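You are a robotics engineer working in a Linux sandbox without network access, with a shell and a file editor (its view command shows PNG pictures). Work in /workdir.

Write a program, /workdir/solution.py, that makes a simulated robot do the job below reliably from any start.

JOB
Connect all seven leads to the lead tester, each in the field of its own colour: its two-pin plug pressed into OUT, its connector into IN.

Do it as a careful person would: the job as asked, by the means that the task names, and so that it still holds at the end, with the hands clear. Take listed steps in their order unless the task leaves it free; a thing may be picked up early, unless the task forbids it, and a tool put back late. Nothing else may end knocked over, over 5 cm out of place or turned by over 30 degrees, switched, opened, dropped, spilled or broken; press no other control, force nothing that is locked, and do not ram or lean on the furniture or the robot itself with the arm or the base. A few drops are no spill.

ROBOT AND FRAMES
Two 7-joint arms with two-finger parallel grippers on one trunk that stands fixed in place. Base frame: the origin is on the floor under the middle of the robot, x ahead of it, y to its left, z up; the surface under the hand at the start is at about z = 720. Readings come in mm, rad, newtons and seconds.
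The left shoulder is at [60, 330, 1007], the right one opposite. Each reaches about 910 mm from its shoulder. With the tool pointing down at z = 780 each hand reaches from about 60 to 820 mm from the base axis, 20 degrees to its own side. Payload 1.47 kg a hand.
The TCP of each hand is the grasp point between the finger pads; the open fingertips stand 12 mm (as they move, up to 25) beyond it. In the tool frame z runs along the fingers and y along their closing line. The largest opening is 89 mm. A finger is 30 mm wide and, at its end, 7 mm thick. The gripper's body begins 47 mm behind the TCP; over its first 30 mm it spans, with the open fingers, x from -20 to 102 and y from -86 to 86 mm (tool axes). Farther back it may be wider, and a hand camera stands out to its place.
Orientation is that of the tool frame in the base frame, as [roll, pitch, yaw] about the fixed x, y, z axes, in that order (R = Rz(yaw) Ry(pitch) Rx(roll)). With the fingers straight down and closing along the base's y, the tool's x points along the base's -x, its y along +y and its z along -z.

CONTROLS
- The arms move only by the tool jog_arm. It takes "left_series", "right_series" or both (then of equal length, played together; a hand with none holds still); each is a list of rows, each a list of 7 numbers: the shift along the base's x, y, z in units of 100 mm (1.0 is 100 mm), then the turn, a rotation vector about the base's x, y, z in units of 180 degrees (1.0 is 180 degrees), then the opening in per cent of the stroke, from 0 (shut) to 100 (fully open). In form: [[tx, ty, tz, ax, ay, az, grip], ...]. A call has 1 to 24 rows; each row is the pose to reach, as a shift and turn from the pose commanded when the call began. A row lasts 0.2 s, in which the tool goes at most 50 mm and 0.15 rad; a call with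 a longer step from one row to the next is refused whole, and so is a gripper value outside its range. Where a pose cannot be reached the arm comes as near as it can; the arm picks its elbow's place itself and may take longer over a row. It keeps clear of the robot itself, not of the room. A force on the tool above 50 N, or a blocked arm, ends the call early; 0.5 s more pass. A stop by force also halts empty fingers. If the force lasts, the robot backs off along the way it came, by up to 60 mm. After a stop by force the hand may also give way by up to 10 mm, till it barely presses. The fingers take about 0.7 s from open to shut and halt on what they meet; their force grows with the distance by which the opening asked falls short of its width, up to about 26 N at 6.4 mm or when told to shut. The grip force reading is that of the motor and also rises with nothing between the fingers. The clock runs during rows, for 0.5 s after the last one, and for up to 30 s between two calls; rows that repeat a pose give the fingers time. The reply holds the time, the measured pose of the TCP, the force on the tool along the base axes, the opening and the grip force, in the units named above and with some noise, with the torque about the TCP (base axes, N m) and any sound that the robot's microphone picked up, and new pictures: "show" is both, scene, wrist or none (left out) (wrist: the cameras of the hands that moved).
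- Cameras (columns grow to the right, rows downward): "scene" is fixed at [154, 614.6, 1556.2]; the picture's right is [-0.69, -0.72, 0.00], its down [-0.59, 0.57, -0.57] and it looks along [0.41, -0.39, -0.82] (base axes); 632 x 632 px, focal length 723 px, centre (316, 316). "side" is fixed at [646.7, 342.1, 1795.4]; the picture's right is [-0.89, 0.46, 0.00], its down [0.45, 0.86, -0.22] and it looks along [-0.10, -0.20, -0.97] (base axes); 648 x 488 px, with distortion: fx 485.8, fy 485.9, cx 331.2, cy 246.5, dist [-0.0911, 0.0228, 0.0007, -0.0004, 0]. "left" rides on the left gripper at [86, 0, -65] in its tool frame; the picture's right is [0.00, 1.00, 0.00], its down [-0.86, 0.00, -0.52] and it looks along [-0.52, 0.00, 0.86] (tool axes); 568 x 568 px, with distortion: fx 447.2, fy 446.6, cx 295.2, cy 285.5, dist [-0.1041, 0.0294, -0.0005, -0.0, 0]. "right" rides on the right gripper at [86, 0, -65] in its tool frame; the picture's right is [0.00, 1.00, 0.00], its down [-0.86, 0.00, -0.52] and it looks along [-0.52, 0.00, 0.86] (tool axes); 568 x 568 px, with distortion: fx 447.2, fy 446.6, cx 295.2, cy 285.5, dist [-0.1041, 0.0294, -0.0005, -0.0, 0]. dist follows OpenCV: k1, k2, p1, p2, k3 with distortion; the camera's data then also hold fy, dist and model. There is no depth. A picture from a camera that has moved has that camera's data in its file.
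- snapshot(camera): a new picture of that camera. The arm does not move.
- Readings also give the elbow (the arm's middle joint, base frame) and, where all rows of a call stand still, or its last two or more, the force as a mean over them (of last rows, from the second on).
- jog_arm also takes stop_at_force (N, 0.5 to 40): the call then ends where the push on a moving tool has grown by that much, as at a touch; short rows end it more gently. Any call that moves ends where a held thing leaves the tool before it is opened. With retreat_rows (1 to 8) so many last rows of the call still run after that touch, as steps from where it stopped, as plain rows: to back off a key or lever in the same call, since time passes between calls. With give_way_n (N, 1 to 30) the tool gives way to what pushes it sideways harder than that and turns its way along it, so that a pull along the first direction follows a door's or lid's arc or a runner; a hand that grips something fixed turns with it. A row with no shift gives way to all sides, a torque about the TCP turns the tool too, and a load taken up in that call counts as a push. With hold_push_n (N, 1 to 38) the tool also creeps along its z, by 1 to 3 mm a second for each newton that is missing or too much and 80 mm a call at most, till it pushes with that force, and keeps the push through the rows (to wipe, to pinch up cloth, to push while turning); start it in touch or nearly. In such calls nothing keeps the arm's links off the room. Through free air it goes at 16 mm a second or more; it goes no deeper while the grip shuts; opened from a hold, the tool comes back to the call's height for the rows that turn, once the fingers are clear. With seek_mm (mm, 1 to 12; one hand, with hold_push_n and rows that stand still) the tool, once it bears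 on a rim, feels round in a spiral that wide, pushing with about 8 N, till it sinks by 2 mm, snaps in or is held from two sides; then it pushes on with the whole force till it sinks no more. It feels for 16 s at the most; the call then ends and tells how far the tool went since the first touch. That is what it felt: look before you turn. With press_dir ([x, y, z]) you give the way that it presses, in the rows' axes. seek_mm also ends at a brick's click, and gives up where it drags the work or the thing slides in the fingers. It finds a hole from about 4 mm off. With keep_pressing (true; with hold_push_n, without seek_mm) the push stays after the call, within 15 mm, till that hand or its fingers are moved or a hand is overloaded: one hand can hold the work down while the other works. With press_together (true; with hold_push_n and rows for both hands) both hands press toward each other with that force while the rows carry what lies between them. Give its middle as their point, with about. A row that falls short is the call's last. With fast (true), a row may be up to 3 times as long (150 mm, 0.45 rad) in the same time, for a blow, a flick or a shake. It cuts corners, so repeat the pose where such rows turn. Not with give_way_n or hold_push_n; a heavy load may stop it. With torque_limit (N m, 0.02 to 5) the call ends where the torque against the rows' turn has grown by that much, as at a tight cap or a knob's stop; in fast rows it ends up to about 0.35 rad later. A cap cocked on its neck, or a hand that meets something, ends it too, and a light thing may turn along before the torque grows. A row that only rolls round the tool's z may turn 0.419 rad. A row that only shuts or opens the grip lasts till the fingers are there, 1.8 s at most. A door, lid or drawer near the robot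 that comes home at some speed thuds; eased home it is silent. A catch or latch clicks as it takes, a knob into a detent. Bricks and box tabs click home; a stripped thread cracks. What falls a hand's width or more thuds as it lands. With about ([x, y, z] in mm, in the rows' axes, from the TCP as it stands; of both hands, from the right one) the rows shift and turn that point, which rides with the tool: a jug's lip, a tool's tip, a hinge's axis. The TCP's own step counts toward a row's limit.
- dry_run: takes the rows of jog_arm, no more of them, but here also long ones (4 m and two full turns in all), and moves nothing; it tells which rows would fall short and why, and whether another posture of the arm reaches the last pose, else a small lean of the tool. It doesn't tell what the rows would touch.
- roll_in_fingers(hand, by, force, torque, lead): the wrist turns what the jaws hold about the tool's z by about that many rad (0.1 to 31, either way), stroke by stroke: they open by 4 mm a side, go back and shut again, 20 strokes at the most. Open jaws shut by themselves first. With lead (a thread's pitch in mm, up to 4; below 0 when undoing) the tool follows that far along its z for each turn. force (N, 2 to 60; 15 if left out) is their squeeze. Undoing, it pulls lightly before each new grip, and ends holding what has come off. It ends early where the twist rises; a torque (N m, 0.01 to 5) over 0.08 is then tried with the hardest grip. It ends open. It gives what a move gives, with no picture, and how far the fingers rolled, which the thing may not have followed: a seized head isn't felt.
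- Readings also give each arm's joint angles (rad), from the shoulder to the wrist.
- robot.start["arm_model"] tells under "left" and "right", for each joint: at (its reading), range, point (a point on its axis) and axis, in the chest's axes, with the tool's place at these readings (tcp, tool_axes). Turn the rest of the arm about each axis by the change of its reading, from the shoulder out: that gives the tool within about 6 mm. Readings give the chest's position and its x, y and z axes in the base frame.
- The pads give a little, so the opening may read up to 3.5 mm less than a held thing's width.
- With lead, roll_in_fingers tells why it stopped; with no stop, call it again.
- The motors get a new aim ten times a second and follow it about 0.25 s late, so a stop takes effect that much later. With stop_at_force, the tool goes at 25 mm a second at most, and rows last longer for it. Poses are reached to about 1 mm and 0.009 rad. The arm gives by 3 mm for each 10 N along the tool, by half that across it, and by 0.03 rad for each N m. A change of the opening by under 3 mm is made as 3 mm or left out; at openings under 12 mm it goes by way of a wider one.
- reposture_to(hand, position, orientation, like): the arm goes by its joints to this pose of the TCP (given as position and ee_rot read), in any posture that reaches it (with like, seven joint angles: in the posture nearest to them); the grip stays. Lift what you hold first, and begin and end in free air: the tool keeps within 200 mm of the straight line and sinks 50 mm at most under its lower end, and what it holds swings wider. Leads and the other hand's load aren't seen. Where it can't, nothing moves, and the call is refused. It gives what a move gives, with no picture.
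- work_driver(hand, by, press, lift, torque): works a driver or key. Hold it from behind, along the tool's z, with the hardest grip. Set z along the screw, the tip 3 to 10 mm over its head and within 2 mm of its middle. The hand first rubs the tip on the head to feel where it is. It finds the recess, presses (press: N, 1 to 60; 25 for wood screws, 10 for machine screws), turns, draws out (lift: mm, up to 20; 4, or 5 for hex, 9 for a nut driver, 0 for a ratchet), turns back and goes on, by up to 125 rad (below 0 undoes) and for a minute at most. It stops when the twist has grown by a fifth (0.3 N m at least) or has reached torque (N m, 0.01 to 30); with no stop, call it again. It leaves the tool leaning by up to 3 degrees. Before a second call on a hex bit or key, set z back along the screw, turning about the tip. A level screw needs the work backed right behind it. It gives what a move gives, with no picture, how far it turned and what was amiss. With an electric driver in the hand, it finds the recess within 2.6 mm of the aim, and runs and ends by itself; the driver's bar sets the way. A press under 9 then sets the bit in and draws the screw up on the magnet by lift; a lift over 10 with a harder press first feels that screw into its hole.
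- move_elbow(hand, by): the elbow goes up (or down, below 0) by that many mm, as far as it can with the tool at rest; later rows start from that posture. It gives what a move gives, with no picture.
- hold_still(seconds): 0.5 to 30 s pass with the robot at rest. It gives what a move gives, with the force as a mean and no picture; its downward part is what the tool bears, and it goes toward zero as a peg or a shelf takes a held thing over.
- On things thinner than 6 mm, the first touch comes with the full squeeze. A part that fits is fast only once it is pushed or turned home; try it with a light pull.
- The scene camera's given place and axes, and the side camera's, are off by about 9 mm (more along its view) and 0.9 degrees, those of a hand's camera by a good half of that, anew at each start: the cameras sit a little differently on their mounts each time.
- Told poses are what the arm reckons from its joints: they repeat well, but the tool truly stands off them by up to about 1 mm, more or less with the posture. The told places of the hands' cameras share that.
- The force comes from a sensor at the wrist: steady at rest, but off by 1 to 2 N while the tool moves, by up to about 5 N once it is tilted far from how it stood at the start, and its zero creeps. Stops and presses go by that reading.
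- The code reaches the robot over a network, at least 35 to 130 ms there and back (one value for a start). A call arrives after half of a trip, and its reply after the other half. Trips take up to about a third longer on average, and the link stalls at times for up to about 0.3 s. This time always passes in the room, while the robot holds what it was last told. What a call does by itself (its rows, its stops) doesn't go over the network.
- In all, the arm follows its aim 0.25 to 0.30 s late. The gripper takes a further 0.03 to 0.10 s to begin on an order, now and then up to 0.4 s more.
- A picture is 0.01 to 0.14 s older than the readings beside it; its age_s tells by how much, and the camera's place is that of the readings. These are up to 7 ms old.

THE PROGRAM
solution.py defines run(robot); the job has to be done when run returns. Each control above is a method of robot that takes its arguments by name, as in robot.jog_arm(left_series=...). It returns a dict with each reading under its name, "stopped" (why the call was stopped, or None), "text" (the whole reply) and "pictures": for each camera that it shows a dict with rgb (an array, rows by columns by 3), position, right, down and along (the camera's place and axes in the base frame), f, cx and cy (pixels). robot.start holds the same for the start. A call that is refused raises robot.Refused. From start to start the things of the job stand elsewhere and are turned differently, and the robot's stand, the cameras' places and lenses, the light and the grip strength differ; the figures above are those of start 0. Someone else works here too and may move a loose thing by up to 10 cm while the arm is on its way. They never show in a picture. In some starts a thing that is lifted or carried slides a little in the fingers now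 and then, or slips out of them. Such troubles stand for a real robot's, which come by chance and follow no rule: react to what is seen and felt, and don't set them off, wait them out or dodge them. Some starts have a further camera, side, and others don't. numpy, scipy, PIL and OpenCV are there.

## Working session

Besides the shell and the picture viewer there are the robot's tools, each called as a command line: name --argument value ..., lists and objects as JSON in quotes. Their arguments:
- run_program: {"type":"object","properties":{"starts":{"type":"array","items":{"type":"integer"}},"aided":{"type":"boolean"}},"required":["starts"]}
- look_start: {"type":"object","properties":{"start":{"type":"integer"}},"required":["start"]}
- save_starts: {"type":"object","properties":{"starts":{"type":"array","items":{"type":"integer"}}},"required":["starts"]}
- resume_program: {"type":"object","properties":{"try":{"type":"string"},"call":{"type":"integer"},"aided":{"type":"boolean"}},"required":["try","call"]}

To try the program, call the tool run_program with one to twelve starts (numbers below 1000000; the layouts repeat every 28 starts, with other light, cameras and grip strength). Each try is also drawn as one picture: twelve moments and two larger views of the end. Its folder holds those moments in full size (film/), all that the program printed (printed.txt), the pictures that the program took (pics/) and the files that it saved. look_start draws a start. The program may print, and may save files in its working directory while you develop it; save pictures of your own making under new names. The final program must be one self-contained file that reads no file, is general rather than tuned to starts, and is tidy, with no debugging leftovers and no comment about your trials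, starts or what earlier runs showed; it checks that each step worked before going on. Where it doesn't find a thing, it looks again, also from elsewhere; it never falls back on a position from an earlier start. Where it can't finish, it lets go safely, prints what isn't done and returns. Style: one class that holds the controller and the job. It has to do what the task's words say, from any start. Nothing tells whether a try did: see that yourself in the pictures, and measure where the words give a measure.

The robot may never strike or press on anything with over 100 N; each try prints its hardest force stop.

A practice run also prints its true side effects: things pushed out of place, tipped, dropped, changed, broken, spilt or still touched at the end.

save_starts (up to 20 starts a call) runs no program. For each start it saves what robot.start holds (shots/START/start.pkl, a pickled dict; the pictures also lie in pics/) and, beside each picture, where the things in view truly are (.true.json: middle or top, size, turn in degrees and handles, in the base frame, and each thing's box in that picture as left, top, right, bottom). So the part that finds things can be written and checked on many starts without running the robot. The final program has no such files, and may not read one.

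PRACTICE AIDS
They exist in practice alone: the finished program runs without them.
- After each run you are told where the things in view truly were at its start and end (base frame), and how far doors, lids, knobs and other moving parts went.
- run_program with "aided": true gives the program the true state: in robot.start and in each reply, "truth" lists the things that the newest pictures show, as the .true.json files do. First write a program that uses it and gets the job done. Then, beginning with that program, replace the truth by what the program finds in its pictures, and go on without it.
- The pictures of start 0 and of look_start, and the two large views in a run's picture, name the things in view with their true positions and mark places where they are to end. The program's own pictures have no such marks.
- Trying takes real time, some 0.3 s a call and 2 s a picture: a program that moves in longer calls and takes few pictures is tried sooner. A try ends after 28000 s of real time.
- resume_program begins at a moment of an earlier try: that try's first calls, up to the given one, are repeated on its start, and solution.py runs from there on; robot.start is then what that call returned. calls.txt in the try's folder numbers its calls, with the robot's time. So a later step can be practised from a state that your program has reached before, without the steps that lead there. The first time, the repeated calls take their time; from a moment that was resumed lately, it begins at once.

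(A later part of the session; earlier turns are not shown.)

```bash
cd /workdir && ls -la . src dev && wc -l src/*.py
```

```text
.:
total 116
drwxr-xr-x 10 agent agent  4096 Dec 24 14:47 .
drwxr-xr-x 22 root  root   4096 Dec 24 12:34 ..
drwxr-xr-x  2 agent agent  4096 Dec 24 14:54 dev
drwxr-xr-x  2 agent agent  4096 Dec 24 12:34 pics
drwxr-xr-x 29 agent agent  4096 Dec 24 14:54 runs
drwxr-xr-x 30 agent agent  4096 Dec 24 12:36 shots
-rw-r--r--  1 agent agent 76923 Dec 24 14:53 solution.py
drwxr-xr-x  2 agent agent  4096 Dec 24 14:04 src
drwxr-xr-x  2 agent agent  4096 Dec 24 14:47 src_onehand
drwxr-xr-x  3 agent agent  4096 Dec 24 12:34 start0
drwxr-xr-x  2 agent agent  4096 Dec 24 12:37 view

dev:
total 520
drwxr-xr-x  2 agent agent   4096 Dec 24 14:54 .
drwxr-xr-x 10 agent agent   4096 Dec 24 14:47 ..
-rw-r--r--  1 agent agent   2619 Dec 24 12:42 base.py
-rw-r--r--  1 agent agent   1470 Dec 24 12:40 cam.py
-rw-r--r--  1 agent agent    768 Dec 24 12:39 e1.py
-rw-r--r--  1 agent agent   1337 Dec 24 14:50 e10.py
-rw-r--r--  1 agent agent   3596 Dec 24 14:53 e11.py
-rw-r--r--  1 agent agent    451 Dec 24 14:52 e12.py
-rw-r--r--  1 agent agent   1438 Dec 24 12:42 e2.py
-rw-r--r--  1 agent agent     43 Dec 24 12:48 e3.py
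-rw-r--r--  1 agent agent   1177 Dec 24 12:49 e4.py
-rw-r--r--  1 agent agent    811 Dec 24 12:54 e5.py
-rw-r--r--  1 agent agent   2004 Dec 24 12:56 e6.py
-rw-r--r--  1 agent agent   1444 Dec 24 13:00 e7.py
-rw-r--r--  1 agent agent   1360 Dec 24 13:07 e8.py
-rw-r--r--  1 agent agent    417 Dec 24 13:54 e9.py
-rw-r--r--  1 agent agent    144 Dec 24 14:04 full.py
-rw-r--r--  1 agent agent    448 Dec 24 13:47 k1.py
-rw-r--r--  1 agent agent    784 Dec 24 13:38 k2.py
-rw-r--r--  1 agent agent    691 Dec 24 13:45 k3.py
-rw-r--r--  1 agent agent    724 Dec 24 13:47 k4.py
-rw-r--r--  1 agent agent    543 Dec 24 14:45 k5.py
-rw-r--r--  1 agent agent   1421 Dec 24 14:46 k6.py
-rw-r--r--  1 agent agent    525 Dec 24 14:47 k7.py
-rw-r--r--  1 agent agent   1036 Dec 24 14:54 k8.py
-rw-r--r--  1 agent agent    136 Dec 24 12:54 last.sh
-rw-r--r--  1 agent agent  46812 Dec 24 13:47 layouts.pkl
-rw-r--r--  1 agent agent   3971 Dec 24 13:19 lib.py
-rw-r--r--  1 agent agent    752 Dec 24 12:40 m1.py
-rw-r--r--  1 agent agent    936 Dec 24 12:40 m2.py
-rw-r--r--  1 agent agent    571 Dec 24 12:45 m3.py
-rw-r--r--  1 agent agent     47 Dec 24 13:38 mk.sh
-rw-r--r--  1 agent agent    930 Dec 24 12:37 mont.py
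-rw-r--r--  1 agent agent 246235 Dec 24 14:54 nulls.pkl
-rw-r--r--  1 agent agent    598 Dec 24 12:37 overview.py
-rw-r--r--  1 agent agent    647 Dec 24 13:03 p1.py
-rw-r--r--  1 agent agent    372 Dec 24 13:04 p2.py
-rw-r--r--  1 agent agent   1753 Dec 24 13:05 p3.py
-rw-r--r--  1 agent agent    288 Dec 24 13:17 p4.py
-rw-r--r--  1 agent agent    670 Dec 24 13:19 p5.py
-rw-r--r--  1 agent agent    853 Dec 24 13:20 p6.py
-rw-r--r--  1 agent agent    667 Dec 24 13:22 p7.py
-rw-r--r--  1 agent agent    607 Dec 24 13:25 q1.py
-rw-r--r--  1 agent agent    995 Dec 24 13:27 q2.py
-rw-r--r--  1 agent agent    450 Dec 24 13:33 q3.py
-rw-r--r--  1 agent agent   1400 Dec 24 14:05 sum.py
-rw-r--r--  1 agent agent    680 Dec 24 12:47 t1.py
-rw-r--r--  1 agent agent   1450 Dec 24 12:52 t2.py
-rw-r--r--  1 agent agent   2076 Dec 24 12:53 t3.py
-rw-r--r--  1 agent agent    389 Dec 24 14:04 t4.py
-rw-r--r--  1 agent agent   4658 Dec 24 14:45 testers.pkl
-rw-r--r--  1 agent agent    122 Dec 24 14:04 trace.py
-rw-r--r--  1 agent agent    833 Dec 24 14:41 vm.py
-rw-r--r--  1 agent agent    715 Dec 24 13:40 vw.py
-rw-r--r--  1 agent agent   1315 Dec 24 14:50 why.py
-rw-r--r--  1 agent agent   5369 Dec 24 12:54 xbase.py
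-rw-r--r--  1 agent agent   4041 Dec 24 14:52 xdev.py

src:
total 88
drwxr-xr-x  2 agent agent  4096 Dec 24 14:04 .
drwxr-xr-x 10 agent agent  4096 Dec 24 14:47 ..
-rw-r--r--  1 agent agent  4954 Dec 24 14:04 a_geom.py
-rw-r--r--  1 agent agent  3006 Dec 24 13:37 a_hand.py
-rw-r--r--  1 agent agent  8076 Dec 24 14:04 b_tester.py
-rw-r--r--  1 agent agent  7415 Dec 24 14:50 c_arm.py
-rw-r--r--  1 agent agent  3036 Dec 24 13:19 d_parts.py
-rw-r--r--  1 agent agent 11942 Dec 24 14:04 e_see.py
-rw-r--r--  1 agent agent  2768 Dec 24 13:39 f_room.py
-rw-r--r--  1 agent agent  2738 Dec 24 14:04 g_grips.py
-rw-r--r--  1 agent agent 25351 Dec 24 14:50 h_job.py
  145 src/a_geom.py
   68 src/a_hand.py
  159 src/b_tester.py
  155 src/c_arm.py
   54 src/d_parts.py
  209 src/e_see.py
   53 src/f_room.py
   58 src/g_grips.py
  483 src/h_job.py
 1384 total
```

```bash
cd /workdir && cat src/a_geom.py src/a_hand.py src/c_arm.py src/d_parts.py
```

```text
import functools
import itertools

import numpy as np
import cv2
from scipy.optimize import least_squares
from scipy.spatial.transform import Rotation

X, Y, Z = np.eye(3)
HANDS = ('left', 'right')
SIDE = {'left': 1, 'right': -1}
OPEN = 88.9
DOWN = np.diag([-1.0, 1.0, -1.0])
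TABLE = 720.0


# ---------------------------------------------------------------- geometry
# A pose is a 4 x 4 matrix in mm.

def turn(vector):
    return cv2.Rodrigues(np.asarray(vector, float))[0]


def turn_vector(matrix):
    return Rotation.from_matrix(matrix[:3, :3]).as_rotvec()


def pose(position=(0, 0, 0), axes=np.eye(3)):
    out = np.eye(4)
    out[:3, :3], out[:3, 3] = axes, position
    return out


def inverse(T):
    return pose(-T[:3, :3].T @ T[:3, 3], T[:3, :3].T)


def apply(T, points):
    return np.asarray(points, float) @ T[:3, :3].T + T[:3, 3]


def shifted(T, by):
    return pose(T[:3, 3] + by, T[:3, :3])


def small_move(six):
    return pose(six[:3], turn(six[3:6]))


def flat_pose(x, y, z, yaw):
    return pose((x, y, z), turn(Z * yaw))


def yaw_of(T):
    return np.arctan2(T[1, 0], T[0, 0])


def unit(vector):
    return vector / max(np.linalg.norm(vector), 1e-9)


def distance(A, B):
    """How far two poses are apart: mm and rad."""
    return np.linalg.norm(A[:3, 3] - B[:3, 3]), np.linalg.norm(turn_vector(A @ inverse(B)))


def is_near(A, B, mm, rad):
    return bool((np.array(distance(A, B)) < (mm, rad)).all())


# ---------------------------------------------------------------- cameras
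# A view is a dict: a hand camera's picture freed of distortion, the camera's pose as told and as calibrated,
# and the mask of the pixels that are blind (outside the picture or on the fingers).

SIZE, FOCUS = 640, 447.0
LENS = np.array([[FOCUS, 0, SIZE / 2], [0, FOCUS, SIZE / 2], [0, 0, 1]])
RAYS = (np.stack([*np.meshgrid(np.arange(SIZE), np.arange(SIZE)), np.ones((SIZE, SIZE))], -1)
        @ np.linalg.inv(LENS).T).astype(np.float32)
CAMERA = np.array([86.0, 0.0, -65.0])


def make_view(picture, hand, tool, gap, mount):
    u, _, vt = np.linalg.svd(np.array([picture[k] for k in ('right', 'down', 'along')], float).T)
    lens = np.array([[picture['f'], 0, picture['cx']], [0, picture.get('fy', picture['f']), picture['cy']], [0, 0, 1]])
    places = cv2.initUndistortRectifyMap(lens, np.array(picture.get('dist', np.zeros(5)), float), None, LENS,
                                         (SIZE, SIZE), cv2.CV_32FC2)[0]
    rgb = np.ascontiguousarray(picture['rgb'])
    view = {'rgb': cv2.remap(rgb, places, None, cv2.INTER_CUBIC, borderMode=cv2.BORDER_REPLICATE),
            'outside': ((places < 1) | (places > np.array(rgb.shape[1::-1]) - 2)).any(-1),
            'told': pose(picture['position'], u @ vt), 'hand': hand, 'tool': tool, 'gap': gap}
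    return mounted(view, mount)


def mounted(view, mount):
    """Sets the camera's pose, and what follows from it, for a correction of its mount."""
    view['pose'] = view['told'] @ mount
    fingers = covered(view, *(apply(view['tool'], block) for block in finger_blocks(view['gap'])))
    view['blind'] = cv2.dilate(fingers, np.ones((11, 11), np.uint8)) | view['outside']
    view['blind'][[0, -1]] = view['blind'][:, [0, -1]] = 1
    return view


def project(camera, points):
    q = apply(inverse(camera), points)
    return np.clip(q[..., :2] / np.maximum(q[..., 2:], 5.0), -9, 9) * FOCUS + SIZE / 2


def covered(view, *bodies):
    """Mask of the pixels that show these convex bodies (each a set of points in the base frame)."""
    mask = np.zeros((SIZE, SIZE), np.uint8)
    for points in bodies:
        cv2.fillConvexPoly(mask, cv2.convexHull(np.round(project(view['pose'], points)).astype(np.int32)), 1)
    return mask


def open_sight(view, pixels):
    return sample(view['blind'], pixels) == 0


def sample(image, pixels):
    pixels = pixels.astype(np.float32)
    return cv2.remap(image, pixels[..., 0], pixels[..., 1], cv2.INTER_LINEAR, borderMode=cv2.BORDER_REPLICATE)


def grid(x0, x1, y0, y1, step):
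    """Points of a plane's patch; rows run along x and columns along y."""
    x, y = np.meshgrid(np.arange(x0, x1 + step / 2, step), np.arange(y0, y1 + step / 2, step), indexing='ij')
    return np.stack([x, y, np.zeros_like(x)], -1)


def box_points(half_x, half_y, z0, z1, step):
    """A list of points that fill a box."""
    return (grid(-half_x, half_x, -half_y, half_y, step)[:, :, None] + Z * np.arange(z0, z1 + 1, step)[:, None]).reshape(-1, 3)


def peak(score):
    """Place (row, column; between the cells) and height of a map's maximum."""
    at = np.array(np.unravel_index(np.argmax(score), score.shape))
    fine = at.astype(float)
    for axis, step in enumerate(np.eye(2, dtype=int)):
        if 0 < at[axis] < score.shape[axis] - 1:
            a, b, c = score[tuple(at - step)], score[tuple(at)], score[tuple(at + step)]
            fine[axis] += 0.5 * (a - c) / min(a - 2 * b + c, -1e-9)
    return fine, float(score[tuple(at)])


# ---------------------------------------------------------------- the hand

def other(hand):
    return HANDS[1 - HANDS.index(hand)]


def tip_length(gap):
    """How far the fingertips stand beyond the TCP at an opening."""
    return 12.0 + np.sqrt(55.0 ** 2 - (gap / 2 - 9.0) ** 2) - 42.0


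def box_corners(x0, x1, y0, y1, z0, z1):
    return np.array([(x, y, z) for x in (x0, x1) for y in (y0, y1) for z in (z0, z1)], float)


def finger_blocks(gap):
    """Convex blocks (tool frame) that hold the fingers and their links."""
    tip, half = tip_length(gap), gap / 2
    blocks = [box_corners(-15, 15, half, half + 7, tip - 45, tip),
              box_corners(-13, 13, half, half + 14, tip - 50, tip - 14),
              np.vstack([box_corners(-14, 14, half, half + 22, tip - 50, tip - 36),
                         box_corners(-14, 14, half, half + 42, tip - 66, tip - 56)])]
    return blocks + [block * (1, -1, 1) for block in blocks]


def box_edges(x0, x1, y0, y1, z0, z1, step):
    """Points along the edges of a box."""
    corners = box_corners(x0, x1, y0, y1, z0, z1)
    return np.unique(np.vstack([np.linspace(a, b, int(np.abs(a - b).max() / step) + 2)
                                for a in corners for b in corners if (a < b).sum() == 1 and (a == b).sum() == 2]), axis=0)


@functools.lru_cache(None)
def hand_balls(gap):
    """Balls (x, y, z, radius; tool frame) that outline the hand at an opening, with a margin."""
    tip, half = tip_length(gap), gap / 2
    finger = [(box_edges(-15, 15, half, half + 7, tip - 14, tip, 11), 0),
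              (box_edges(-13, 13, half, half + 14, tip - 36, tip - 14, 14), 1),
              (box_edges(-14, 14, half + 10, half + 22, tip - 48, tip - 36, 30), 2),
              (box_edges(-14, 14, 30, 53 + 0.75 * half + 4, tip - 72, tip - 58, 20), 3)]
    pieces = finger + [(points * (1, -1, 1), radius) for points, radius in finger] + [
        (box_edges(-20, 20, -52, 52, -75, -47, 22), 4), (box_edges(-38, 38, -45, 45, -185, -85, 35), 5),
        (box_edges(-55, -30, -25, 25, -118, -78, 26), 4), (box_edges(66, 108, -16, 16, -100, -60, 22), 6)]
    return np.vstack([np.c_[points, np.full(len(points), radius)] for points, radius in pieces])


def hand_at(tool, gap):
    balls = hand_balls(round(gap))
    return np.c_[apply(tool, balls[:, :3]), balls[:, 3]]


def lowest(balls):
    return (balls[:, 2] - balls[:, 3]).min()


def facing(heading, lean=0.0):
    """Tool axes with the camera on the side of a heading and the fingers leaning that way."""
    return turn(Z * (heading - np.pi)) @ DOWN @ turn(Y * lean)


def looking_at(place, direction, reach, heading):
    """Tool pose whose camera sees a place along a direction, from reach mm away and clear of the fingers."""
    line = np.array([-np.sin(0.38), 0.0, np.cos(0.38)])
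    axes = facing(heading)
    axis = np.cross(axes @ line, direction)
    axes = turn(unit(axis) * np.arcsin(np.linalg.norm(axis))) @ axes
    return pose(place - direction * reach - axes @ CAMERA, axes)

# ---------------------------------------------------------------- the arms
# The same joint angles give mirrored postures of the two arms.

PARKED = np.array([-0.55, -1.05, 0.0, 2.35, 0.0, 1.8, -2.0])
SWIVELS = [np.array([0.4 + 0.8 * k, 0.3, -k, 1.7, 0.3 * k, 1.2, -2.0]) for k in (0.0, 0.6, -0.6, 1.2, -1.2)]
TRAVEL_HEIGHT = TABLE + 280


def arm_chain(start, hand):
    """The arm's joints and tool in the base frame, at the joint readings 'at'."""
    model = start['arm_model'][hand]
    chest = pose(start['chest position'], np.array(start['chest axes'], float).T)
    axes = np.array([unit(chest[:3, :3] @ a) for a in np.array(model['axis'], float)])
    cross = np.array([np.cross(np.eye(3), a) for a in axes])
    return {'at': np.array(model['at']), 'range': np.array(model['range']), 'axes': axes,
            'cross': cross, 'square': cross @ cross, 'points': apply(chest, model['point']),
            'tool': chest @ pose(model['tcp'], np.array(model['tool_axes'], float).T)}


def arm_at(chain, joints):
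    """Tool pose, and a point on and the direction of each joint's axis."""
    change = (joints - chain['at'])[:, None, None]
    turns = np.eye(3) + np.sin(change) * chain['cross'] + (1 - np.cos(change)) * chain['square']
    R, t, points, axes = np.eye(3), np.zeros(3), [], []
    for point, axis, own in zip(chain['points'], chain['axes'], turns):
        points.append(R @ point + t)
        axes.append(R @ axis)
        R = R @ own
        t = points[-1] - R @ point
    return pose(t, R) @ chain['tool'], np.array(points), np.array(axes)


def follow(chain, joints, goal):
    """Joints after the arm has followed its aim to a nearby pose, the tool's pose, and the joints' places and axes."""
    low, high = chain['range'].T
    at, points, axes = arm_at(chain, joints)
    for _ in range(3):
        error = np.append((goal[:3, 3] - at[:3, 3]) / 1000, cv2.Rodrigues(goal[:3, :3] @ at[:3, :3].T)[0])
        if error @ error < 1e-7:
            break
        lever = (at[:3, 3] - points) / 1000
        jacobian = np.hstack([axes[:, [1, 2, 0]] * lever[:, [2, 0, 1]] - axes[:, [2, 0, 1]] * lever[:, [1, 2, 0]], axes]).T
        for _ in range(2):
            change = jacobian.T @ np.linalg.solve(jacobian @ jacobian.T + 2e-4 * np.eye(6), error)
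            beyond = (joints + change < low) | (joints + change > high)
            if not beyond.any():
                break
            jacobian = jacobian * ~beyond
        joints = np.clip(joints + change, low, high)
        at, points, axes = arm_at(chain, joints)
    return joints, at, (points, axes)


def step_count(start, target, step, swing):
    return int(np.ceil(max(*np.divide(distance(start, target), (step, swing)), 0.5)))


def between(start, target, share):
    return pose(start[:3, 3] + (target - start)[:3, 3] * share, turn(turn_vector(target @ inverse(start)) * share) @ start[:3, :3])


def steps(start, targets, step=45.0, swing=0.14):
    """Poses along straight lines from the start through the targets, at most step mm and swing rad apart."""
    return [at[0] for at in joint_steps([start], [[target] for target in targets], step, swing)]


def joint_steps(starts, stages, step=45.0, swing=0.14):
    """The same for tools that move together; each stage has a target for each of them."""
    path = []
    for targets in stages:
        count = max(step_count(*ends, step, swing) for ends in zip(starts, targets))
        path += [[between(*ends, k / count) for ends in zip(starts, targets)] for k in range(1, count + 1)]
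        starts = targets
    return path


def link_balls(points, axes):
    """Balls (x, y, z, radius) that hold the arm's links, from the places and axes of its joints."""
    wrist = points[4]
    forearm, knuckle = wrist + axes[4] * ((points[3] - wrist) @ axes[4]), points[6] + axes[6] * ((wrist - points[6]) @ axes[6])
    places = [np.linspace(points[0], points[2], 5), np.linspace(forearm, wrist, 7), np.linspace(knuckle, points[6], 3)]
    places += [middle + np.outer((-1, 1), axis) * 50 for middle, axis in
               ((points[2], axes[3]), (points[3], axes[3]), (forearm, axes[3]), (wrist, axes[5] * 0.8))]
    return np.c_[np.vstack(places), [65] * 5 + [55] * 7 + [50] * 3 + [58] * 6 + [52] * 2]


def arm_blocks(chain, joints, gap):
    """Blocks round an arm and its hand."""
    tool, points, axes = arm_at(chain, joints)
    half = 58 + 0.4 * gap
    return [block(tool, -20, 20, -gap / 2 - 25, gap / 2 + 25, -47, 27), block(tool, -55, 112, -half, half, -190, -40),
            *(block(pose(ball[:3]), *np.tile((-0.9 * ball[3], 0.9 * ball[3]), 3)) for ball in link_balls(points, axes))]


def posture_near(chain, joints, goal):
    """Joints that put the tool at a pose, found from a starting posture; None where that fails."""
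    endless = dict(chain, range=chain['range'] * np.array([1, 1, 1, 1, 1, 1, 9])[:, None])
    at = arm_at(chain, joints)[0]
    for aim in steps(at, [goal], 150, 0.4) + [goal]:
        joints, at, _ = follow(endless, joints, aim)
    joints = np.append(joints[:6], (joints[6] + np.pi) % (2 * np.pi) - np.pi)
    return joints if has_arrived(chain, joints, at, goal) else None


def has_arrived(chain, joints, at, goal):
    """Is the tool at its goal, with some travel left in every joint and a bend in the elbow?"""
    low, high = chain['range'].T
    return (np.abs(at - goal)[:3].max() < 1.5 and np.abs(at - goal)[:3, :3].max() < 0.01
            and (joints > low + 0.05).all() and (joints < high - 0.05).all() and joints[3] > 0.65)


def rehearse(chain, joints, legs):
    """The joints after some legs, each (targets, opening, obstacles); None where the arm can't follow or would touch."""
    start = arm_at(chain, joints)[0]
    for targets, gap, obstacles in legs:
        for goal in steps(start, targets):
            before = joints
            joints, at, links = follow(chain, joints, goal)
            if (not has_arrived(chain, joints, at, goal) or np.abs(joints - before).max() > 0.5
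                    or clearance(np.vstack([hand_at(goal, gap), link_balls(*links)]), obstacles) < 0):
                return None
        start = targets[-1]
    return joints


def rehearse_together(chains, joints, gaps, stages, obstacles):
    """The same for both arms at once, which also have to keep clear of each other."""
    joints = list(joints)
    for goals in joint_steps([arm_at(*arm)[0] for arm in zip(chains, joints)], stages):
        for k in (0, 1):
            others = packed(obstacles + arm_blocks(chains[1 - k], joints[1 - k], gaps[1 - k]))
            joints[k] = rehearse(chains[k], joints[k], [([goals[k]], gaps[k], others)])
            if joints[k] is None:
                return None
    return joints


def raised(chain, tool, gap):
    """The pose over a tool pose from which the hand can travel above everything on the table."""
    return in_reach(chain, shifted(tool, Z * max(TRAVEL_HEIGHT - lowest(hand_at(tool, gap)), 0)))


def stretch(chain, tool):
    """The distance from the shoulder to the wrist that a tool pose needs."""
    x, y, z = apply(inverse(tool), chain['points'][0])
    return np.hypot(np.hypot(x, y) - 76, z + 247)


def in_reach(chain, tool):
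    """A pose, drawn toward the shoulder as far as the arm's length asks."""
    inward = unit((chain['points'][0] - tool[:3, 3]) * (1, 1, 0))
    while stretch(chain, tool) > 625:
        tool = shifted(tool, 10 * inward)
    return tool


# ---------------------------------------------------------------- the ends of a lead
# A part's frame: x toward its tip, y along its width. Each piece of it is a tube of sections
# (x, half width, half thickness) with a squareness, a sideways offset and a material.

PIN = [(9.5, 2, 2), (25.5, 2, 2), (27, 1, 1)]
BARREL = [(11.5, 4, 4), (26, 4, 4)]
CORD = ([(-42, 2.2, 2.2), (-27, 2.2, 2.2)], 2, 0, 'plastic')
PIECES = {
    'plug': [([(-27, 9.6, 7.5), (-23, 8.8, 7.5), (-18.5, 8.9, 7.5), (-11.5, 13.4, 7.5), (9.5, 14, 7.5)], 12, 0, 'plastic'),
             (PIN, 2, -PIN_OFFSET, 'brass'), (PIN, 2, PIN_OFFSET, 'brass'), CORD],
    'connector': [([(-26, 3.3, 3.3), (-15, 4.6, 4.6), (-15, 9, 5.5), (-13, 10.5, 7), (10, 10.5, 7), (11.5, 9, 5.5)],
                   5, 0, 'plastic'), (BARREL, 2, -4, 'plastic'), (BARREL, 2, 4, 'plastic'), CORD]}
TIP = {'plug': 27.0, 'connector': 26.0}
WIDTH = {'plug': 28.0, 'connector': 21.0}
LYING = {'plug': 7.5, 'connector': 7.0}


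def even_points(line, step):
    """A polyline resampled in even steps of at most step."""
    along = np.append(0, np.cumsum(np.linalg.norm(np.diff(line, axis=0), axis=1)))
    at = np.linspace(0, along[-1], max(int(np.ceil(along[-1] / step)), 4) + 1)
    return np.stack([np.interp(at, along, column) for column in np.transpose(line)], 1)


def tube(sections, squareness, offset, step):
    """Middles and outward area vectors of the facets of a closed tube."""
    sections = np.array([(sections[0][0], 0, 0), *sections, (sections[-1][0], 0, 0)], float)
    angle = np.linspace(0, 2 * np.pi, 97)
    ring = np.stack([np.cos(angle), np.sin(angle)], 1)
    size = sections[:, 1:].max(0)
    ring = even_points(size * ring / np.linalg.norm(ring, squareness, axis=1, keepdims=True), step) / size
    profile = np.vstack([even_points(part, step)[k:] for k, part in ((0, sections[:2]), (1, sections[1:-1]),
                                                                     (1, sections[-2:]))])
    mesh = np.concatenate([np.repeat(profile[:, None, :1], len(ring), 1), profile[:, None, 1:] * ring], -1)
    a, b, c, d = mesh[:-1, :-1], mesh[:-1, 1:], mesh[1:, 1:], mesh[1:, :-1]
    return ((a + b + c + d) / 4 + Y * offset).reshape(-1, 3), np.cross(c - a, d - b).reshape(-1, 3) / 2


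def part_skin(kind, step):
    """Facets of a part: middles, area vectors, and whether each is of brass."""
    tubes = [tube(sections, squareness, offset, step) for sections, squareness, offset, _ in PIECES[kind]]
    brass = [np.full(len(points), piece[3] == 'brass') for (points, _), piece in zip(tubes, PIECES[kind])]
    return np.vstack([t[0] for t in tubes]), np.vstack([t[1] for t in tubes]), np.concatenate(brass)


SKINS = {kind: (part_skin(kind, 4.5), part_skin(kind, 2.0)) for kind in PIECES}
BLOCKS = {kind: [tube(*piece[:3], 3.0)[0] for piece in pieces] for kind, pieces in PIECES.items()}


def part_blocks(kind, part):
    """The pieces of a part at a pose, each as a set of points in the base frame."""
    return [apply(part, points) for points in BLOCKS[kind]]
```

```bash
cd /workdir && cat src/h_job.py
```

```text
# ---------------------------------------------------------------- the job

ORDER = ('brown', 'blue', 'white', 'green', 'red', 'black', 'grey')


class Setback(Exception):
    """A step didn't work."""


class LeadJob:
    def __init__(self, robot):
        self.robot, self.now = robot, robot.start
        self.chains = {hand: arm_chain(robot.start, hand) for hand in HANDS}
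        self.openings = {hand: OPEN for hand in HANDS}
        self.mounts = {hand: np.eye(4) for hand in HANDS}
        self.whites = {}
        self.tester, self.tester_known = None, False
        self.room = walls(560)
        self.loose = {}
        self.guesses = {}
        self.recent = {}
        self.held = {}
        self.failed_picks = []
        self.seated = set()

    # ------------------------------------------------------------ controls

    def tool(self, hand):
        return pose(self.now[hand + '_position'], Rotation.from_euler('xyz', self.now[hand + '_ee_rot']).as_matrix())

    def joints(self, hand):
        return np.array(self.now[hand + '_joint angles'])

    def gap(self, hand):
        return self.now[hand + '_finger_gap']

    def drive(self, hands, stages, step=45.0, swing=0.14, rest=0, **options):
        """Takes tools along straight lines through stages of targets; returns why they were stopped, or None."""
        path = joint_steps([self.tool(hand) for hand in hands], stages, step, swing)
        path += path[-1:] * rest
        for first in range(0, len(path), 20):
            series = {}
            for hand, goals in zip(hands, zip(*path[first:first + 20])):
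                start = self.tool(hand)
                series[hand + '_series'] = np.array([[*(goal - start)[:3, 3] / 100, *turn_vector(goal @ inverse(start)) / np.pi,
                                                      100 * self.openings[hand] / OPEN] for goal in goals]).tolist()
            self.now = self.robot.jog_arm(**series, **options)
            if self.now['stopped']:
                return self.now['stopped']
        return None

    def move(self, hand, *targets, opening=None, **options):
        if opening is not None:
            self.openings[hand] = opening
        return self.drive([hand], [[target] for target in targets or [self.tool(hand)]], **options)

    def go(self, hand, *targets, **options):
        stopped = self.move(hand, *targets, **options)
        if stopped:
            raise Setback(stopped)

    def go_together(self, stages, **options):
        stopped = self.drive(HANDS, stages, **options)
        if stopped:
            raise Setback(stopped)

    def reposture(self, hand, goal, joints):
        try:
            self.now = self.robot.reposture_to(hand=hand, position=goal[:3, 3].tolist(), like=joints.tolist(),
                                               orientation=Rotation.from_matrix(goal[:3, :3]).as_euler('xyz').tolist())
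        except self.robot.Refused:
            return False
        return not self.now['stopped']

    def look(self, hand):
        picture = self.robot.snapshot(camera=hand)['pictures'][hand]
        view = make_view(picture, hand, self.tool(hand), self.gap(hand), self.mounts[hand])
        return classify(view, self.tester, self.whites[hand]) if self.whites else view

    # ------------------------------------------------------------ getting about

    def parked(self, hand):
        return arm_at(self.chains[hand], PARKED)

    def solids(self, hand, without=None):
        """Blocks round all that this hand may not touch."""
        blocks = list(self.room)
        if hand:
            mate = other(hand)
            blocks += arm_blocks(self.chains[mate], *((self.joints(mate), 28) if mate in self.held else (PARKED, OPEN)))
        if self.tester is not None:
            blocks.append(block(self.tester, TESTER_NEAR - 3, TESTER_FAR + 3, -TESTER_END - 3, TESTER_END + 3, -TESTER_HEIGHT, 0))
        blocks += [part_block(end[1], part) for end, part in self.loose.items() if end != without]
        return blocks + [part_block(kind, upright(self.tester, colour, kind, SEATED[kind])) for colour, kind in self.seated]

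    def cords(self):
        """Blocks round the room that cords may take up."""
        blocks = [block(np.eye(4), 180, 1500, -1500, 1500, 0, TABLE + 70)]
        for colour in {colour for colour, _ in self.seated}:
            blocks.append(block(self.tester @ pose(socket_place(colour, 'plug')), -130, 70, -90, 90, 0, 200))
        return blocks

    def ways(self, hand, goal, legs):
        """Ways of the empty hand to a pose from which the legs can be run.

        Each is (targets, posture): the posture, if any, is taken by the joints at the second target."""
        chain, gap, solids = self.chains[hand], self.openings[hand], self.solids(hand)
        near, wide = packed(solids), packed(solids + self.cords())
        up, over = raised(chain, self.tool(hand), gap), raised(chain, goal, gap)
        for way in ([([goal], gap, wide)], [([up], gap, near), ([over], gap, wide), ([goal], gap, near)]):
            joints = rehearse(chain, self.joints(hand), way)
            if joints is not None and abs(joints[2]) < 1.5 and rehearse(chain, joints, legs) is not None:
                yield [targets[0] for targets, _, _ in way], None
        for swivel in SWIVELS:
            posture = posture_near(chain, swivel, over)
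            if posture is not None and rehearse(chain, posture, [([goal], gap, near)] + legs) is not None:
                yield [up, over, goal], posture

    def visit(self, hand, goal, legs=()):
        """Brings the empty hand to a pose from which the legs can be run; False where there is no way."""
        for targets, posture in self.ways(hand, goal, list(legs)):
            self.park(other(hand))
            if posture is not None:
                self.rise(hand)
                if not self.reposture(hand, targets[1], posture):
                    self.park(hand)
                    if not self.reposture(hand, targets[1], posture):
                        continue
            self.go(hand, *(targets if posture is None else [goal]))
            return True
        return False

    def rise(self, hand):
        up = raised(self.chains[hand], self.tool(hand), self.openings[hand])
        if distance(up, self.tool(hand))[0] > 8:
            self.go(hand, up)

    def is_out(self, hand):
        return distance(self.parked(hand)[0], self.tool(hand))[0] > 15

    def park(self, hand):
        if self.is_out(hand) and hand not in self.held:
            home = self.parked(hand)[0]
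            self.rise(hand)
            if not self.reposture(hand, home, PARKED):
                self.go(hand, home)

    def handy(self, place):
        """The hand to look at a place with: the one that is out already, if it is not too far."""
        return min(HANDS, key=lambda hand: np.linalg.norm(place - self.chains[hand]['points'][0]) - 150 * self.is_out(hand))

    def view_of(self, hand, place, direction, reach):
        """A view of a place along a direction, or None where the hand can't take one."""
        heading = yaw_of(self.tool(hand))
        for change in np.radians((0, 35, -35, 70, -70, 110, -110, 180)):
            goal = looking_at(place, unit(np.array(direction, float)), reach, heading + change)
            if any(posture is None for _, posture in itertools.islice(self.ways(hand, goal, []), 1)):
                self.visit(hand, goal)
                return self.look(hand)
        goal = looking_at(place, unit(np.array(direction, float)), reach, np.pi + SIDE[hand] * 0.7)
        return self.look(hand) if self.visit(hand, goal) else None

    # ------------------------------------------------------------ taking stock

    def survey(self):
        views = []
        for hand in HANDS:
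            for x, y, lean in ((380, 300, 0), (520, 290, -0.17), (520, 60, -0.17), (370, 60, 0)):
                place = (x, SIDE[hand] * y + (40 if y < 100 else 0), 1060)
                if self.visit(hand, pose(place, facing(np.pi + SIDE[hand] * 0.44, lean))):
                    views.append(self.look(hand))
        return views

    def take_stock(self):
        views = self.survey()
        self.tester, match = find_tester(views)
        if match < 0.3:
            raise Setback('the tester is not in sight')
        close = []
        for hand in HANDS[::-1]:
            place = apply(self.tester, (-28, SIDE[hand] * 70, 0))
            for heading, lean, reach in ((10, 0, 260), (10, -35, 200), (60, 25, 200), (100, 50, 190)):
                axes = facing(np.pi + SIDE[hand] * np.radians(heading), np.radians(lean))
                if self.visit(hand, pose(place - axes @ (CAMERA + reach * np.array([-0.34, 0, 0.94])), axes)):
                    close.append(self.look(hand))
        for reach in (14.0, 5.0):
            tracks = [(view, track_tester(view, self.tester, reach)) for view in views + close]
            self.tester, self.mounts = calibrate([(view, *track[1:]) for view, track in tracks if track], self.tester)
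            for view in views + close:
                mounted(view, self.mounts[view['hand']])
        self.whites = {hand: np.median([white for view in views + close if view['hand'] == hand
                                        for white in panel_white(view, self.tester)], axis=0) for hand in HANDS}
        views = [classify(view, self.tester, self.whites[view['hand']]) for view in views]
        for colour in FIELDS:
            self.find_lead(views, colour)
        _, left, things = map_table(views, self.tester, self.loose.values())
        self.room = walls(left) + things
        self.tester_known = True

    def find_lead(self, views, colour):
        """Notes where the ends of a lead lie flat on the table."""
        plane = grid(240, 980, -520, 680, 4).reshape(-1, 3) + Z * (TABLE + 8)
        known = []
        for kind in PIECES:
            sights = [sight(view, colour, known) for view in views]
            fits = [fit_part(sights, kind, place, True) for place in lumps(sights, plane, 4)]
            best = max(fits, key=lambda fit: fit['likeness'], default=None)
            self.loose.pop((colour, kind), None)
            if best and best['likeness'] > 0.3:
                self.loose[colour, kind] = best['pose']
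                known.append((kind, best['pose']))

    # ------------------------------------------------------------ finding an end

    def sights(self, views, end):
        """What views tell of an end, with the lead's other end blanked out where it is known to be."""
        mate = (end[0], 'connector' if end[1] == 'plug' else 'plug')
        known = [(mate[1], upright(self.tester, *mate, SEATED[mate[1]]))] if mate in self.seated else []
        return [sight(view, end[0], known) for view in views]

    def best_fits(self, views, end, room, count):
        """Fits of an end to the lumps of its colour among some places, the likeliest first."""
        sights = self.sights(views, end)
        fits = [fit_anyhow(sights, end[1], lump) for lump in lumps(sights, room[room[:, 2] > TABLE + 4], count)]
        return sorted((fit for fit in fits if fit['likeness'] > 0.15), key=lambda fit: -fit['likeness'])

    def look_closely(self, end, place):
        """Looks from two sides for an end at a place, and notes it if it is there."""
        hand = self.handy(place)
        views = [self.view_of(hand, place, self.tester[:3, :3] @ (0.25, side * 0.45, -1), 260)
                 for side in (SIDE[hand], -SIDE[hand])]
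        views = [view for view in views if view]
        for fit in self.best_fits(views, end, box_points(48, 48, -40, 40, 4) + place, 3):
            if fit['likeness'] > 0.35:
                self.loose[end], self.recent = fit['pose'], {end: views}
                return True
        return False

    def locate(self, end, guess):
        """Looks for an end: round a guess first, then all over the table."""
        hand, axes = self.handy(guess), self.tester[:3, :3]
        for everywhere in (False, True):
            if everywhere:
                views, room = self.survey(), box_points(370, 600, 8, 120, 7) + (610, 80, TABLE)
            else:
                views = [self.view_of(hand, guess + axes @ (0, side * 70, 0), axes @ (0.2, -side * 0.1, -1), 400)
                         for side in (-SIDE[hand], SIDE[hand])]
                room = box_points(220, 280, 8, 90, 6) + np.append(guess[:2], TABLE)
            for fit in self.best_fits([view for view in views if view], end, room, 4)[:2]:
                if self.look_closely(end, fit['pose'][:3, 3]):
                    return
        raise Setback('it is not in sight')

    # ------------------------------------------------------------ planning how to handle an end

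    def picks(self, end, part, grips, rolls, skews, bite):
        """Ways to take a part, the best first; bite: how far (mm) the fingers must reach over its sides."""
        kind, solids, found = end[1], packed(self.solids(None, end)), []
        for (rank, (slant, round_part, spin)), roll, skew, face in itertools.product(enumerate(grips), rolls, skews, (0, 180)):
            width, half = (2 * LYING[kind], WIDTH[kind] / 2) if round_part else (WIDTH[kind], LYING[kind])
            askew = rolled(spun(rolled(part, face + round_part), skew), roll)
            for depth in np.arange(-half - 3, half - bite - width / 2 * np.sin(np.radians(abs(roll))), 1.0):
                grip = spun(slanted_grip(np.radians(slant), FINGER_FRONT[kind] + max(20 - abs(slant), 0) / 4, depth, width), spin)
                pick = askew @ grip
                hands = [hand for hand in HANDS if stretch(self.chains[hand], pick) < 642]
                if pick[2, 2] > -0.45 or not hands:
                    break
                if room_for_fingers(pick, width, solids) > 0.9:
                    cost = 0.5 * rank + abs(roll) / 6 + abs(skew) / 6 + (depth + half) / 3
                    cost += 5 * sum(is_near(pick, failed, 12, 0.3) for failed in self.failed_picks)
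                    found += [{'hand': hand, 'pick': pick, 'width': width, 'grip': rolled(np.eye(4), round_part) @ grip,
                               'level grip': grip, 'cost': cost + stretch(self.chains[hand], pick) / 300} for hand in hands]
                    break
        return sorted(found, key=lambda plan: plan['cost'])

    def free_side(self, colour):
        """The side of a field (1: left) on which there are fewer leads in the way."""
        y = socket_place(colour, 'plug')[1]
        crowd = sum(1 / (socket_place(done, 'plug')[1] - y) for done, _ in self.seated if done != colour)
        return -np.sign(crowd) if crowd else (1 if y > 0 else -1)

    def hanging_routes(self, hand, pick, drop, heading):
        """Routes that lift a lead by its plug till it hangs free, and bring it round the tester over a place."""
        top = in_reach(self.chains[hand], pose(np.append(pick[:2, 3], HANGING), facing(yaw_of(pick))))
        x, y, _ = apply(inverse(self.tester), top[:3, 3])
        places = [top[:3, 3], (max(drop[0], 320), drop[1], HANGING)]
        if x > -160 and self.seated:
            places.insert(1, np.append(apply(self.tester, (-180, np.sign(y) * max(abs(y), TESTER_END + 30), 0))[:2], HANGING))
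        return [[shifted(pick, 50 * Z)] + turning_route(places, yaw_of(pick), heading, long_way) for long_way in (False, True)]

    def seating_routes(self, end, plan):
        """Routes from where a part is picked up to a stand over its socket."""
        (colour, kind), pick = end, plan['pick']
        over = upright(self.tester, colour, kind, TIP[kind] + 45) @ plan['grip']
        if kind == 'connector':
            lifted, gate = shifted(pick, Z * max(TABLE + 135 - pick[2, 3], 40)), shifted(over, self.tester[:3, :3] @ (-50, 0, 10))
            return [[lifted, gate, over]]
        side, routes = self.free_side(colour), []
        for x, y in LANDINGS:
            drop = apply(self.tester, socket_place(*end) + (x, side * y, 0))
            gate = shifted(over, self.tester[:3, :3] @ (-30, side * y / 2, 25))
            routes += [route + [gate, over] for route in self.hanging_routes(plan['hand'], pick, drop, yaw_of(over))]
        return routes

    def completed(self, end, plan, route, last_legs):
        """The plan with a route, if the arm can run it; last_legs: (target, opening) that follow it."""
        hand, width = plan['hand'], plan['width']
        solids = packed(self.solids(hand, end))
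        legs = [([plan['pick']], width + 14, solids), (route, width, solids)] + [([at], gap, solids) for at, gap in last_legs]
        return dict(plan, route=route, legs=legs) if any(self.ways(hand, way_in(plan['pick'], 70), legs)) else None

    def plan_seating(self, end, part):
        """A plan that brings a part to its socket, or None."""
        kind = end[1]
        for plan in self.picks(end, part, SEATING_GRIPS[kind], (0,) if kind == 'plug' else (0, 12, -12), (0,), 12)[:20]:
            home = upright(self.tester, *end, SEATED[kind] + 1) @ plan['grip']
            if stretch(self.chains[plan['hand']], home) < 635:
                for route in self.seating_routes(end, plan):
                    whole = self.completed(end, plan, route, [(home, plan['width']), (home @ pose(-60 * Z), plan['width'] + 8)])
                    if whole:
                        return whole
        return None

    def resting_places(self, end):
        """Free places in front of the tester from which a part could be taken to its socket."""
        colour, kind = end
        socket, side = socket_place(colour, 'plug'), self.free_side(colour)
        if kind == 'plug':
            spots = [(x, y, heading) for x in (-170, -220) for y in (0, -70, 70, -140, 140) for heading in (-100, 100)]
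            spots.sort(key=lambda spot: abs(spot[1] - socket[1] / 2) - spot[0] + np.sign(spot[2]) * socket[1])
        else:
            spots = [(x, socket[1] + side * y, 180 - side * y / 4) for x in (-220, -180) for y in (60, 0, 120, -60)]
        others = packed([part_block(key[1], part) for key, part in self.loose.items() if key[0] != colour] + self.room[1:])
        for x, y, heading in spots:
            place = self.tester @ flat_pose(x, y, LYING[kind] - TESTER_HEIGHT, np.radians(heading))
            if (place[0, 3] > 300 and clearance(np.c_[apply(place, ((0, 0, 0), (-70, 0, 0))), (55, 55)], others) > 0
                    and self.plan_seating(end, place)):
                yield place

    def plan_moving(self, end, part):
        """A plan that lays a part where it can be taken well, or None."""
        plans = self.picks(end, part, MOVING_GRIPS, (0, 8, -8, 15, -15), (0, 15, -15), 4)[:20]
        for place in itertools.islice(self.resting_places(end), 4 if plans else 0):
            for plan in plans:
                pick, down = plan['pick'], shifted(place @ plan['level grip'], 6 * Z)
                down = shifted(down, Z * max(TABLE + 3 - lowest(hand_at(down, plan['width'])), 0))
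                if end[1] == 'plug':
                    routes = self.hanging_routes(plan['hand'], pick, apply(place, -190 * X), yaw_of(down))
                else:
                    routes = [[shifted(pick, Z * max(TABLE + 135 - pick[2, 3], 40))]]
                for route in routes:
                    whole = self.completed(end, plan, route + [shifted(down, 40 * Z), down], [(shifted(down, 70 * Z), 40)])
                    if whole:
                        return dict(whole, place=place[:3, 3])
        return None

    # ------------------------------------------------------------ handling an end

    def aim(self, end, plan):
        """Looks at a part once more from over it; returns the pose for gripping it."""
        hand, before = plan['hand'], self.loose[end]
        self.visit(hand, way_in(plan['pick'], 70), plan['legs'])
        self.guesses[end] = self.loose.pop(end)[:3, 3]
        earlier, view = self.recent.pop(end, []), self.look(hand)
        sights = self.sights([view] + earlier, end)
        fit = fit_anyhow(sights, end[1], before[:3, 3]) if earlier else fit_part(sights, end[1], before[:3, 3], True)
        part = min(fit['pose'], rolled(fit['pose'], 180), key=lambda part: distance(part, before)[1])
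        if min(fit['likeness'], likeness(sights_of(sights[:1], part[:3, 3]), end[1], part) + 0.15) < 0.35:
            raise Setback('it is not where it was')
        pick = part @ inverse(before) @ plan['pick']
        pick = shifted(pick, Z * max(TABLE + 1 - lowest(hand_at(pick, plan['width'])), 0))
        if not is_near(part, before, 8, 0.35) or room_for_fingers(pick, plan['width'], packed(self.solids(None))) < -0.5:
            self.loose[end], self.recent = part, {end: earlier and [view] + earlier}
            raise Setback('it does not lie as it seemed to')
        return pick

    def take(self, plan, pick):
        hand, width = plan['hand'], plan['width']
        self.go(hand, way_in(pick, 25), opening=width + 14, step=15)
        self.go(hand, pick, stop_at_force=8)
        self.go(hand, opening=0)
        if not -2 < self.gap(hand) - width < (4 if 'place' in plan else 1.5):
            raise Setback('the fingers have not got it')

    def let_go(self, hand):
        self.move(hand, opening=min(self.gap(hand) + 14, OPEN))
        self.move(hand, way_in(self.tool(hand), 60), step=20)
        self.move(hand, raised(self.chains[hand], self.tool(hand), OPEN), opening=OPEN)

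    def press_in(self, end, plan):
        """Feels for the socket and presses the held part home."""
        hand, grip, kind = plan['hand'], plan['grip'], end[1]
        view = self.look(hand)
        if not len(see_openings(view, self.tester, 4)[0]) and not panel_shows(view, self.tester):
            self.tester_known = False
            return False
        for reach in (4, 9):
            self.go(hand, upright(self.tester, *end, TIP[kind] + reach + 1) @ grip, step=20)
            self.move(hand, rest=1, hold_push_n=28, press_dir=[0, 0, -1], seek_mm=reach)
            if 'heard: snap' in self.now['text']:
                return True
            self.go(hand, shifted(self.tool(hand), 22 * Z), step=8)
        return False

    def seat(self, end, plan):
        hand = plan['hand']
        self.go(hand, *plan['route'], step=35)
        if not self.press_in(end, plan):
            self.go(hand, *plan['route'][::-1], shifted(plan['pick'], 8 * Z), step=35)
            raise Setback('it does not go in')
        self.seated.add(end)
        self.go(hand, opening=plan['width'] + 8)
        self.go(hand, self.tool(hand) @ pose(-60 * Z), step=20)
        self.go(hand, raised(self.chains[hand], self.tool(hand), OPEN), opening=OPEN)

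    def lay_down(self, end, plan):
        hand = plan['hand']
        self.go(hand, *plan['route'][:-1], step=35)
        self.move(hand, plan['route'][-1], stop_at_force=5)
        self.let_go(hand)
        self.guesses[end] = plan['place']
        self.look_closely(end, plan['place'])

    def advance(self, colour):
        """Does the next step for a lead."""
        end = (colour, 'connector' if (colour, 'plug') in self.seated else 'plug')
        in_front = apply(self.tester, socket_place(colour, 'plug') + (-120, 0, -40))
        if end not in self.loose:
            self.locate(end, self.guesses.get(end, in_front))
        plan = self.plan_seating(end, self.loose[end]) or self.plan_moving(end, self.loose[end])
        if not plan:
            raise Setback('the hands cannot get at it')
        pick = self.aim(end, plan)
        try:
            self.take(plan, pick)
            self.loose.pop((colour, 'connector'), None)
            (self.lay_down if 'place' in plan else self.seat)(end, plan)
        except Setback:
            self.failed_picks.append(pick)
            self.guesses[end] = self.tool(plan['hand'])[:3, 3]
            self.let_go(plan['hand'])
            raise

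    # ------------------------------------------------------------ the whole job

    def connect(self, colour):
        for _ in range(10):
            if {(colour, kind) for kind in PIECES} <= self.seated:
                return
            try:
                if not self.tester_known:
                    self.take_stock()
                self.advance(colour)
            except (Setback, self.robot.Refused) as setback:
                print(f'{colour} lead: {setback}')

    def inspect(self):
        """Looks over the tester; ends whose socket shows empty no longer count as seated."""
        for hand in HANDS:
            for x in (0.35, 0.0):
                view = self.view_of(hand, apply(self.tester, (-28, SIDE[hand] * 70, 0)), self.tester[:3, :3] @ (x, 0, -1), 340)
                for index in see_openings(view, self.tester, 2.5)[0] if view else ():
                    self.seated.discard((FIELDS[index // 3], 'connector' if index % 3 == 2 else 'plug'))

    def undone(self):
        return [(colour, kind) for colour in ORDER for kind in PIECES if (colour, kind) not in self.seated]

    def run(self):
        for _ in range(3):
            for colour in ORDER:
                self.connect(colour)
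            self.inspect()
            if not self.undone():
                break
        for hand in HANDS:
            self.park(hand)
        print('Not done: ' + ', '.join(map(' '.join, self.undone())) if self.undone() else 'All seven leads are connected.')


def run(robot):
    LeadJob(robot).run()
```

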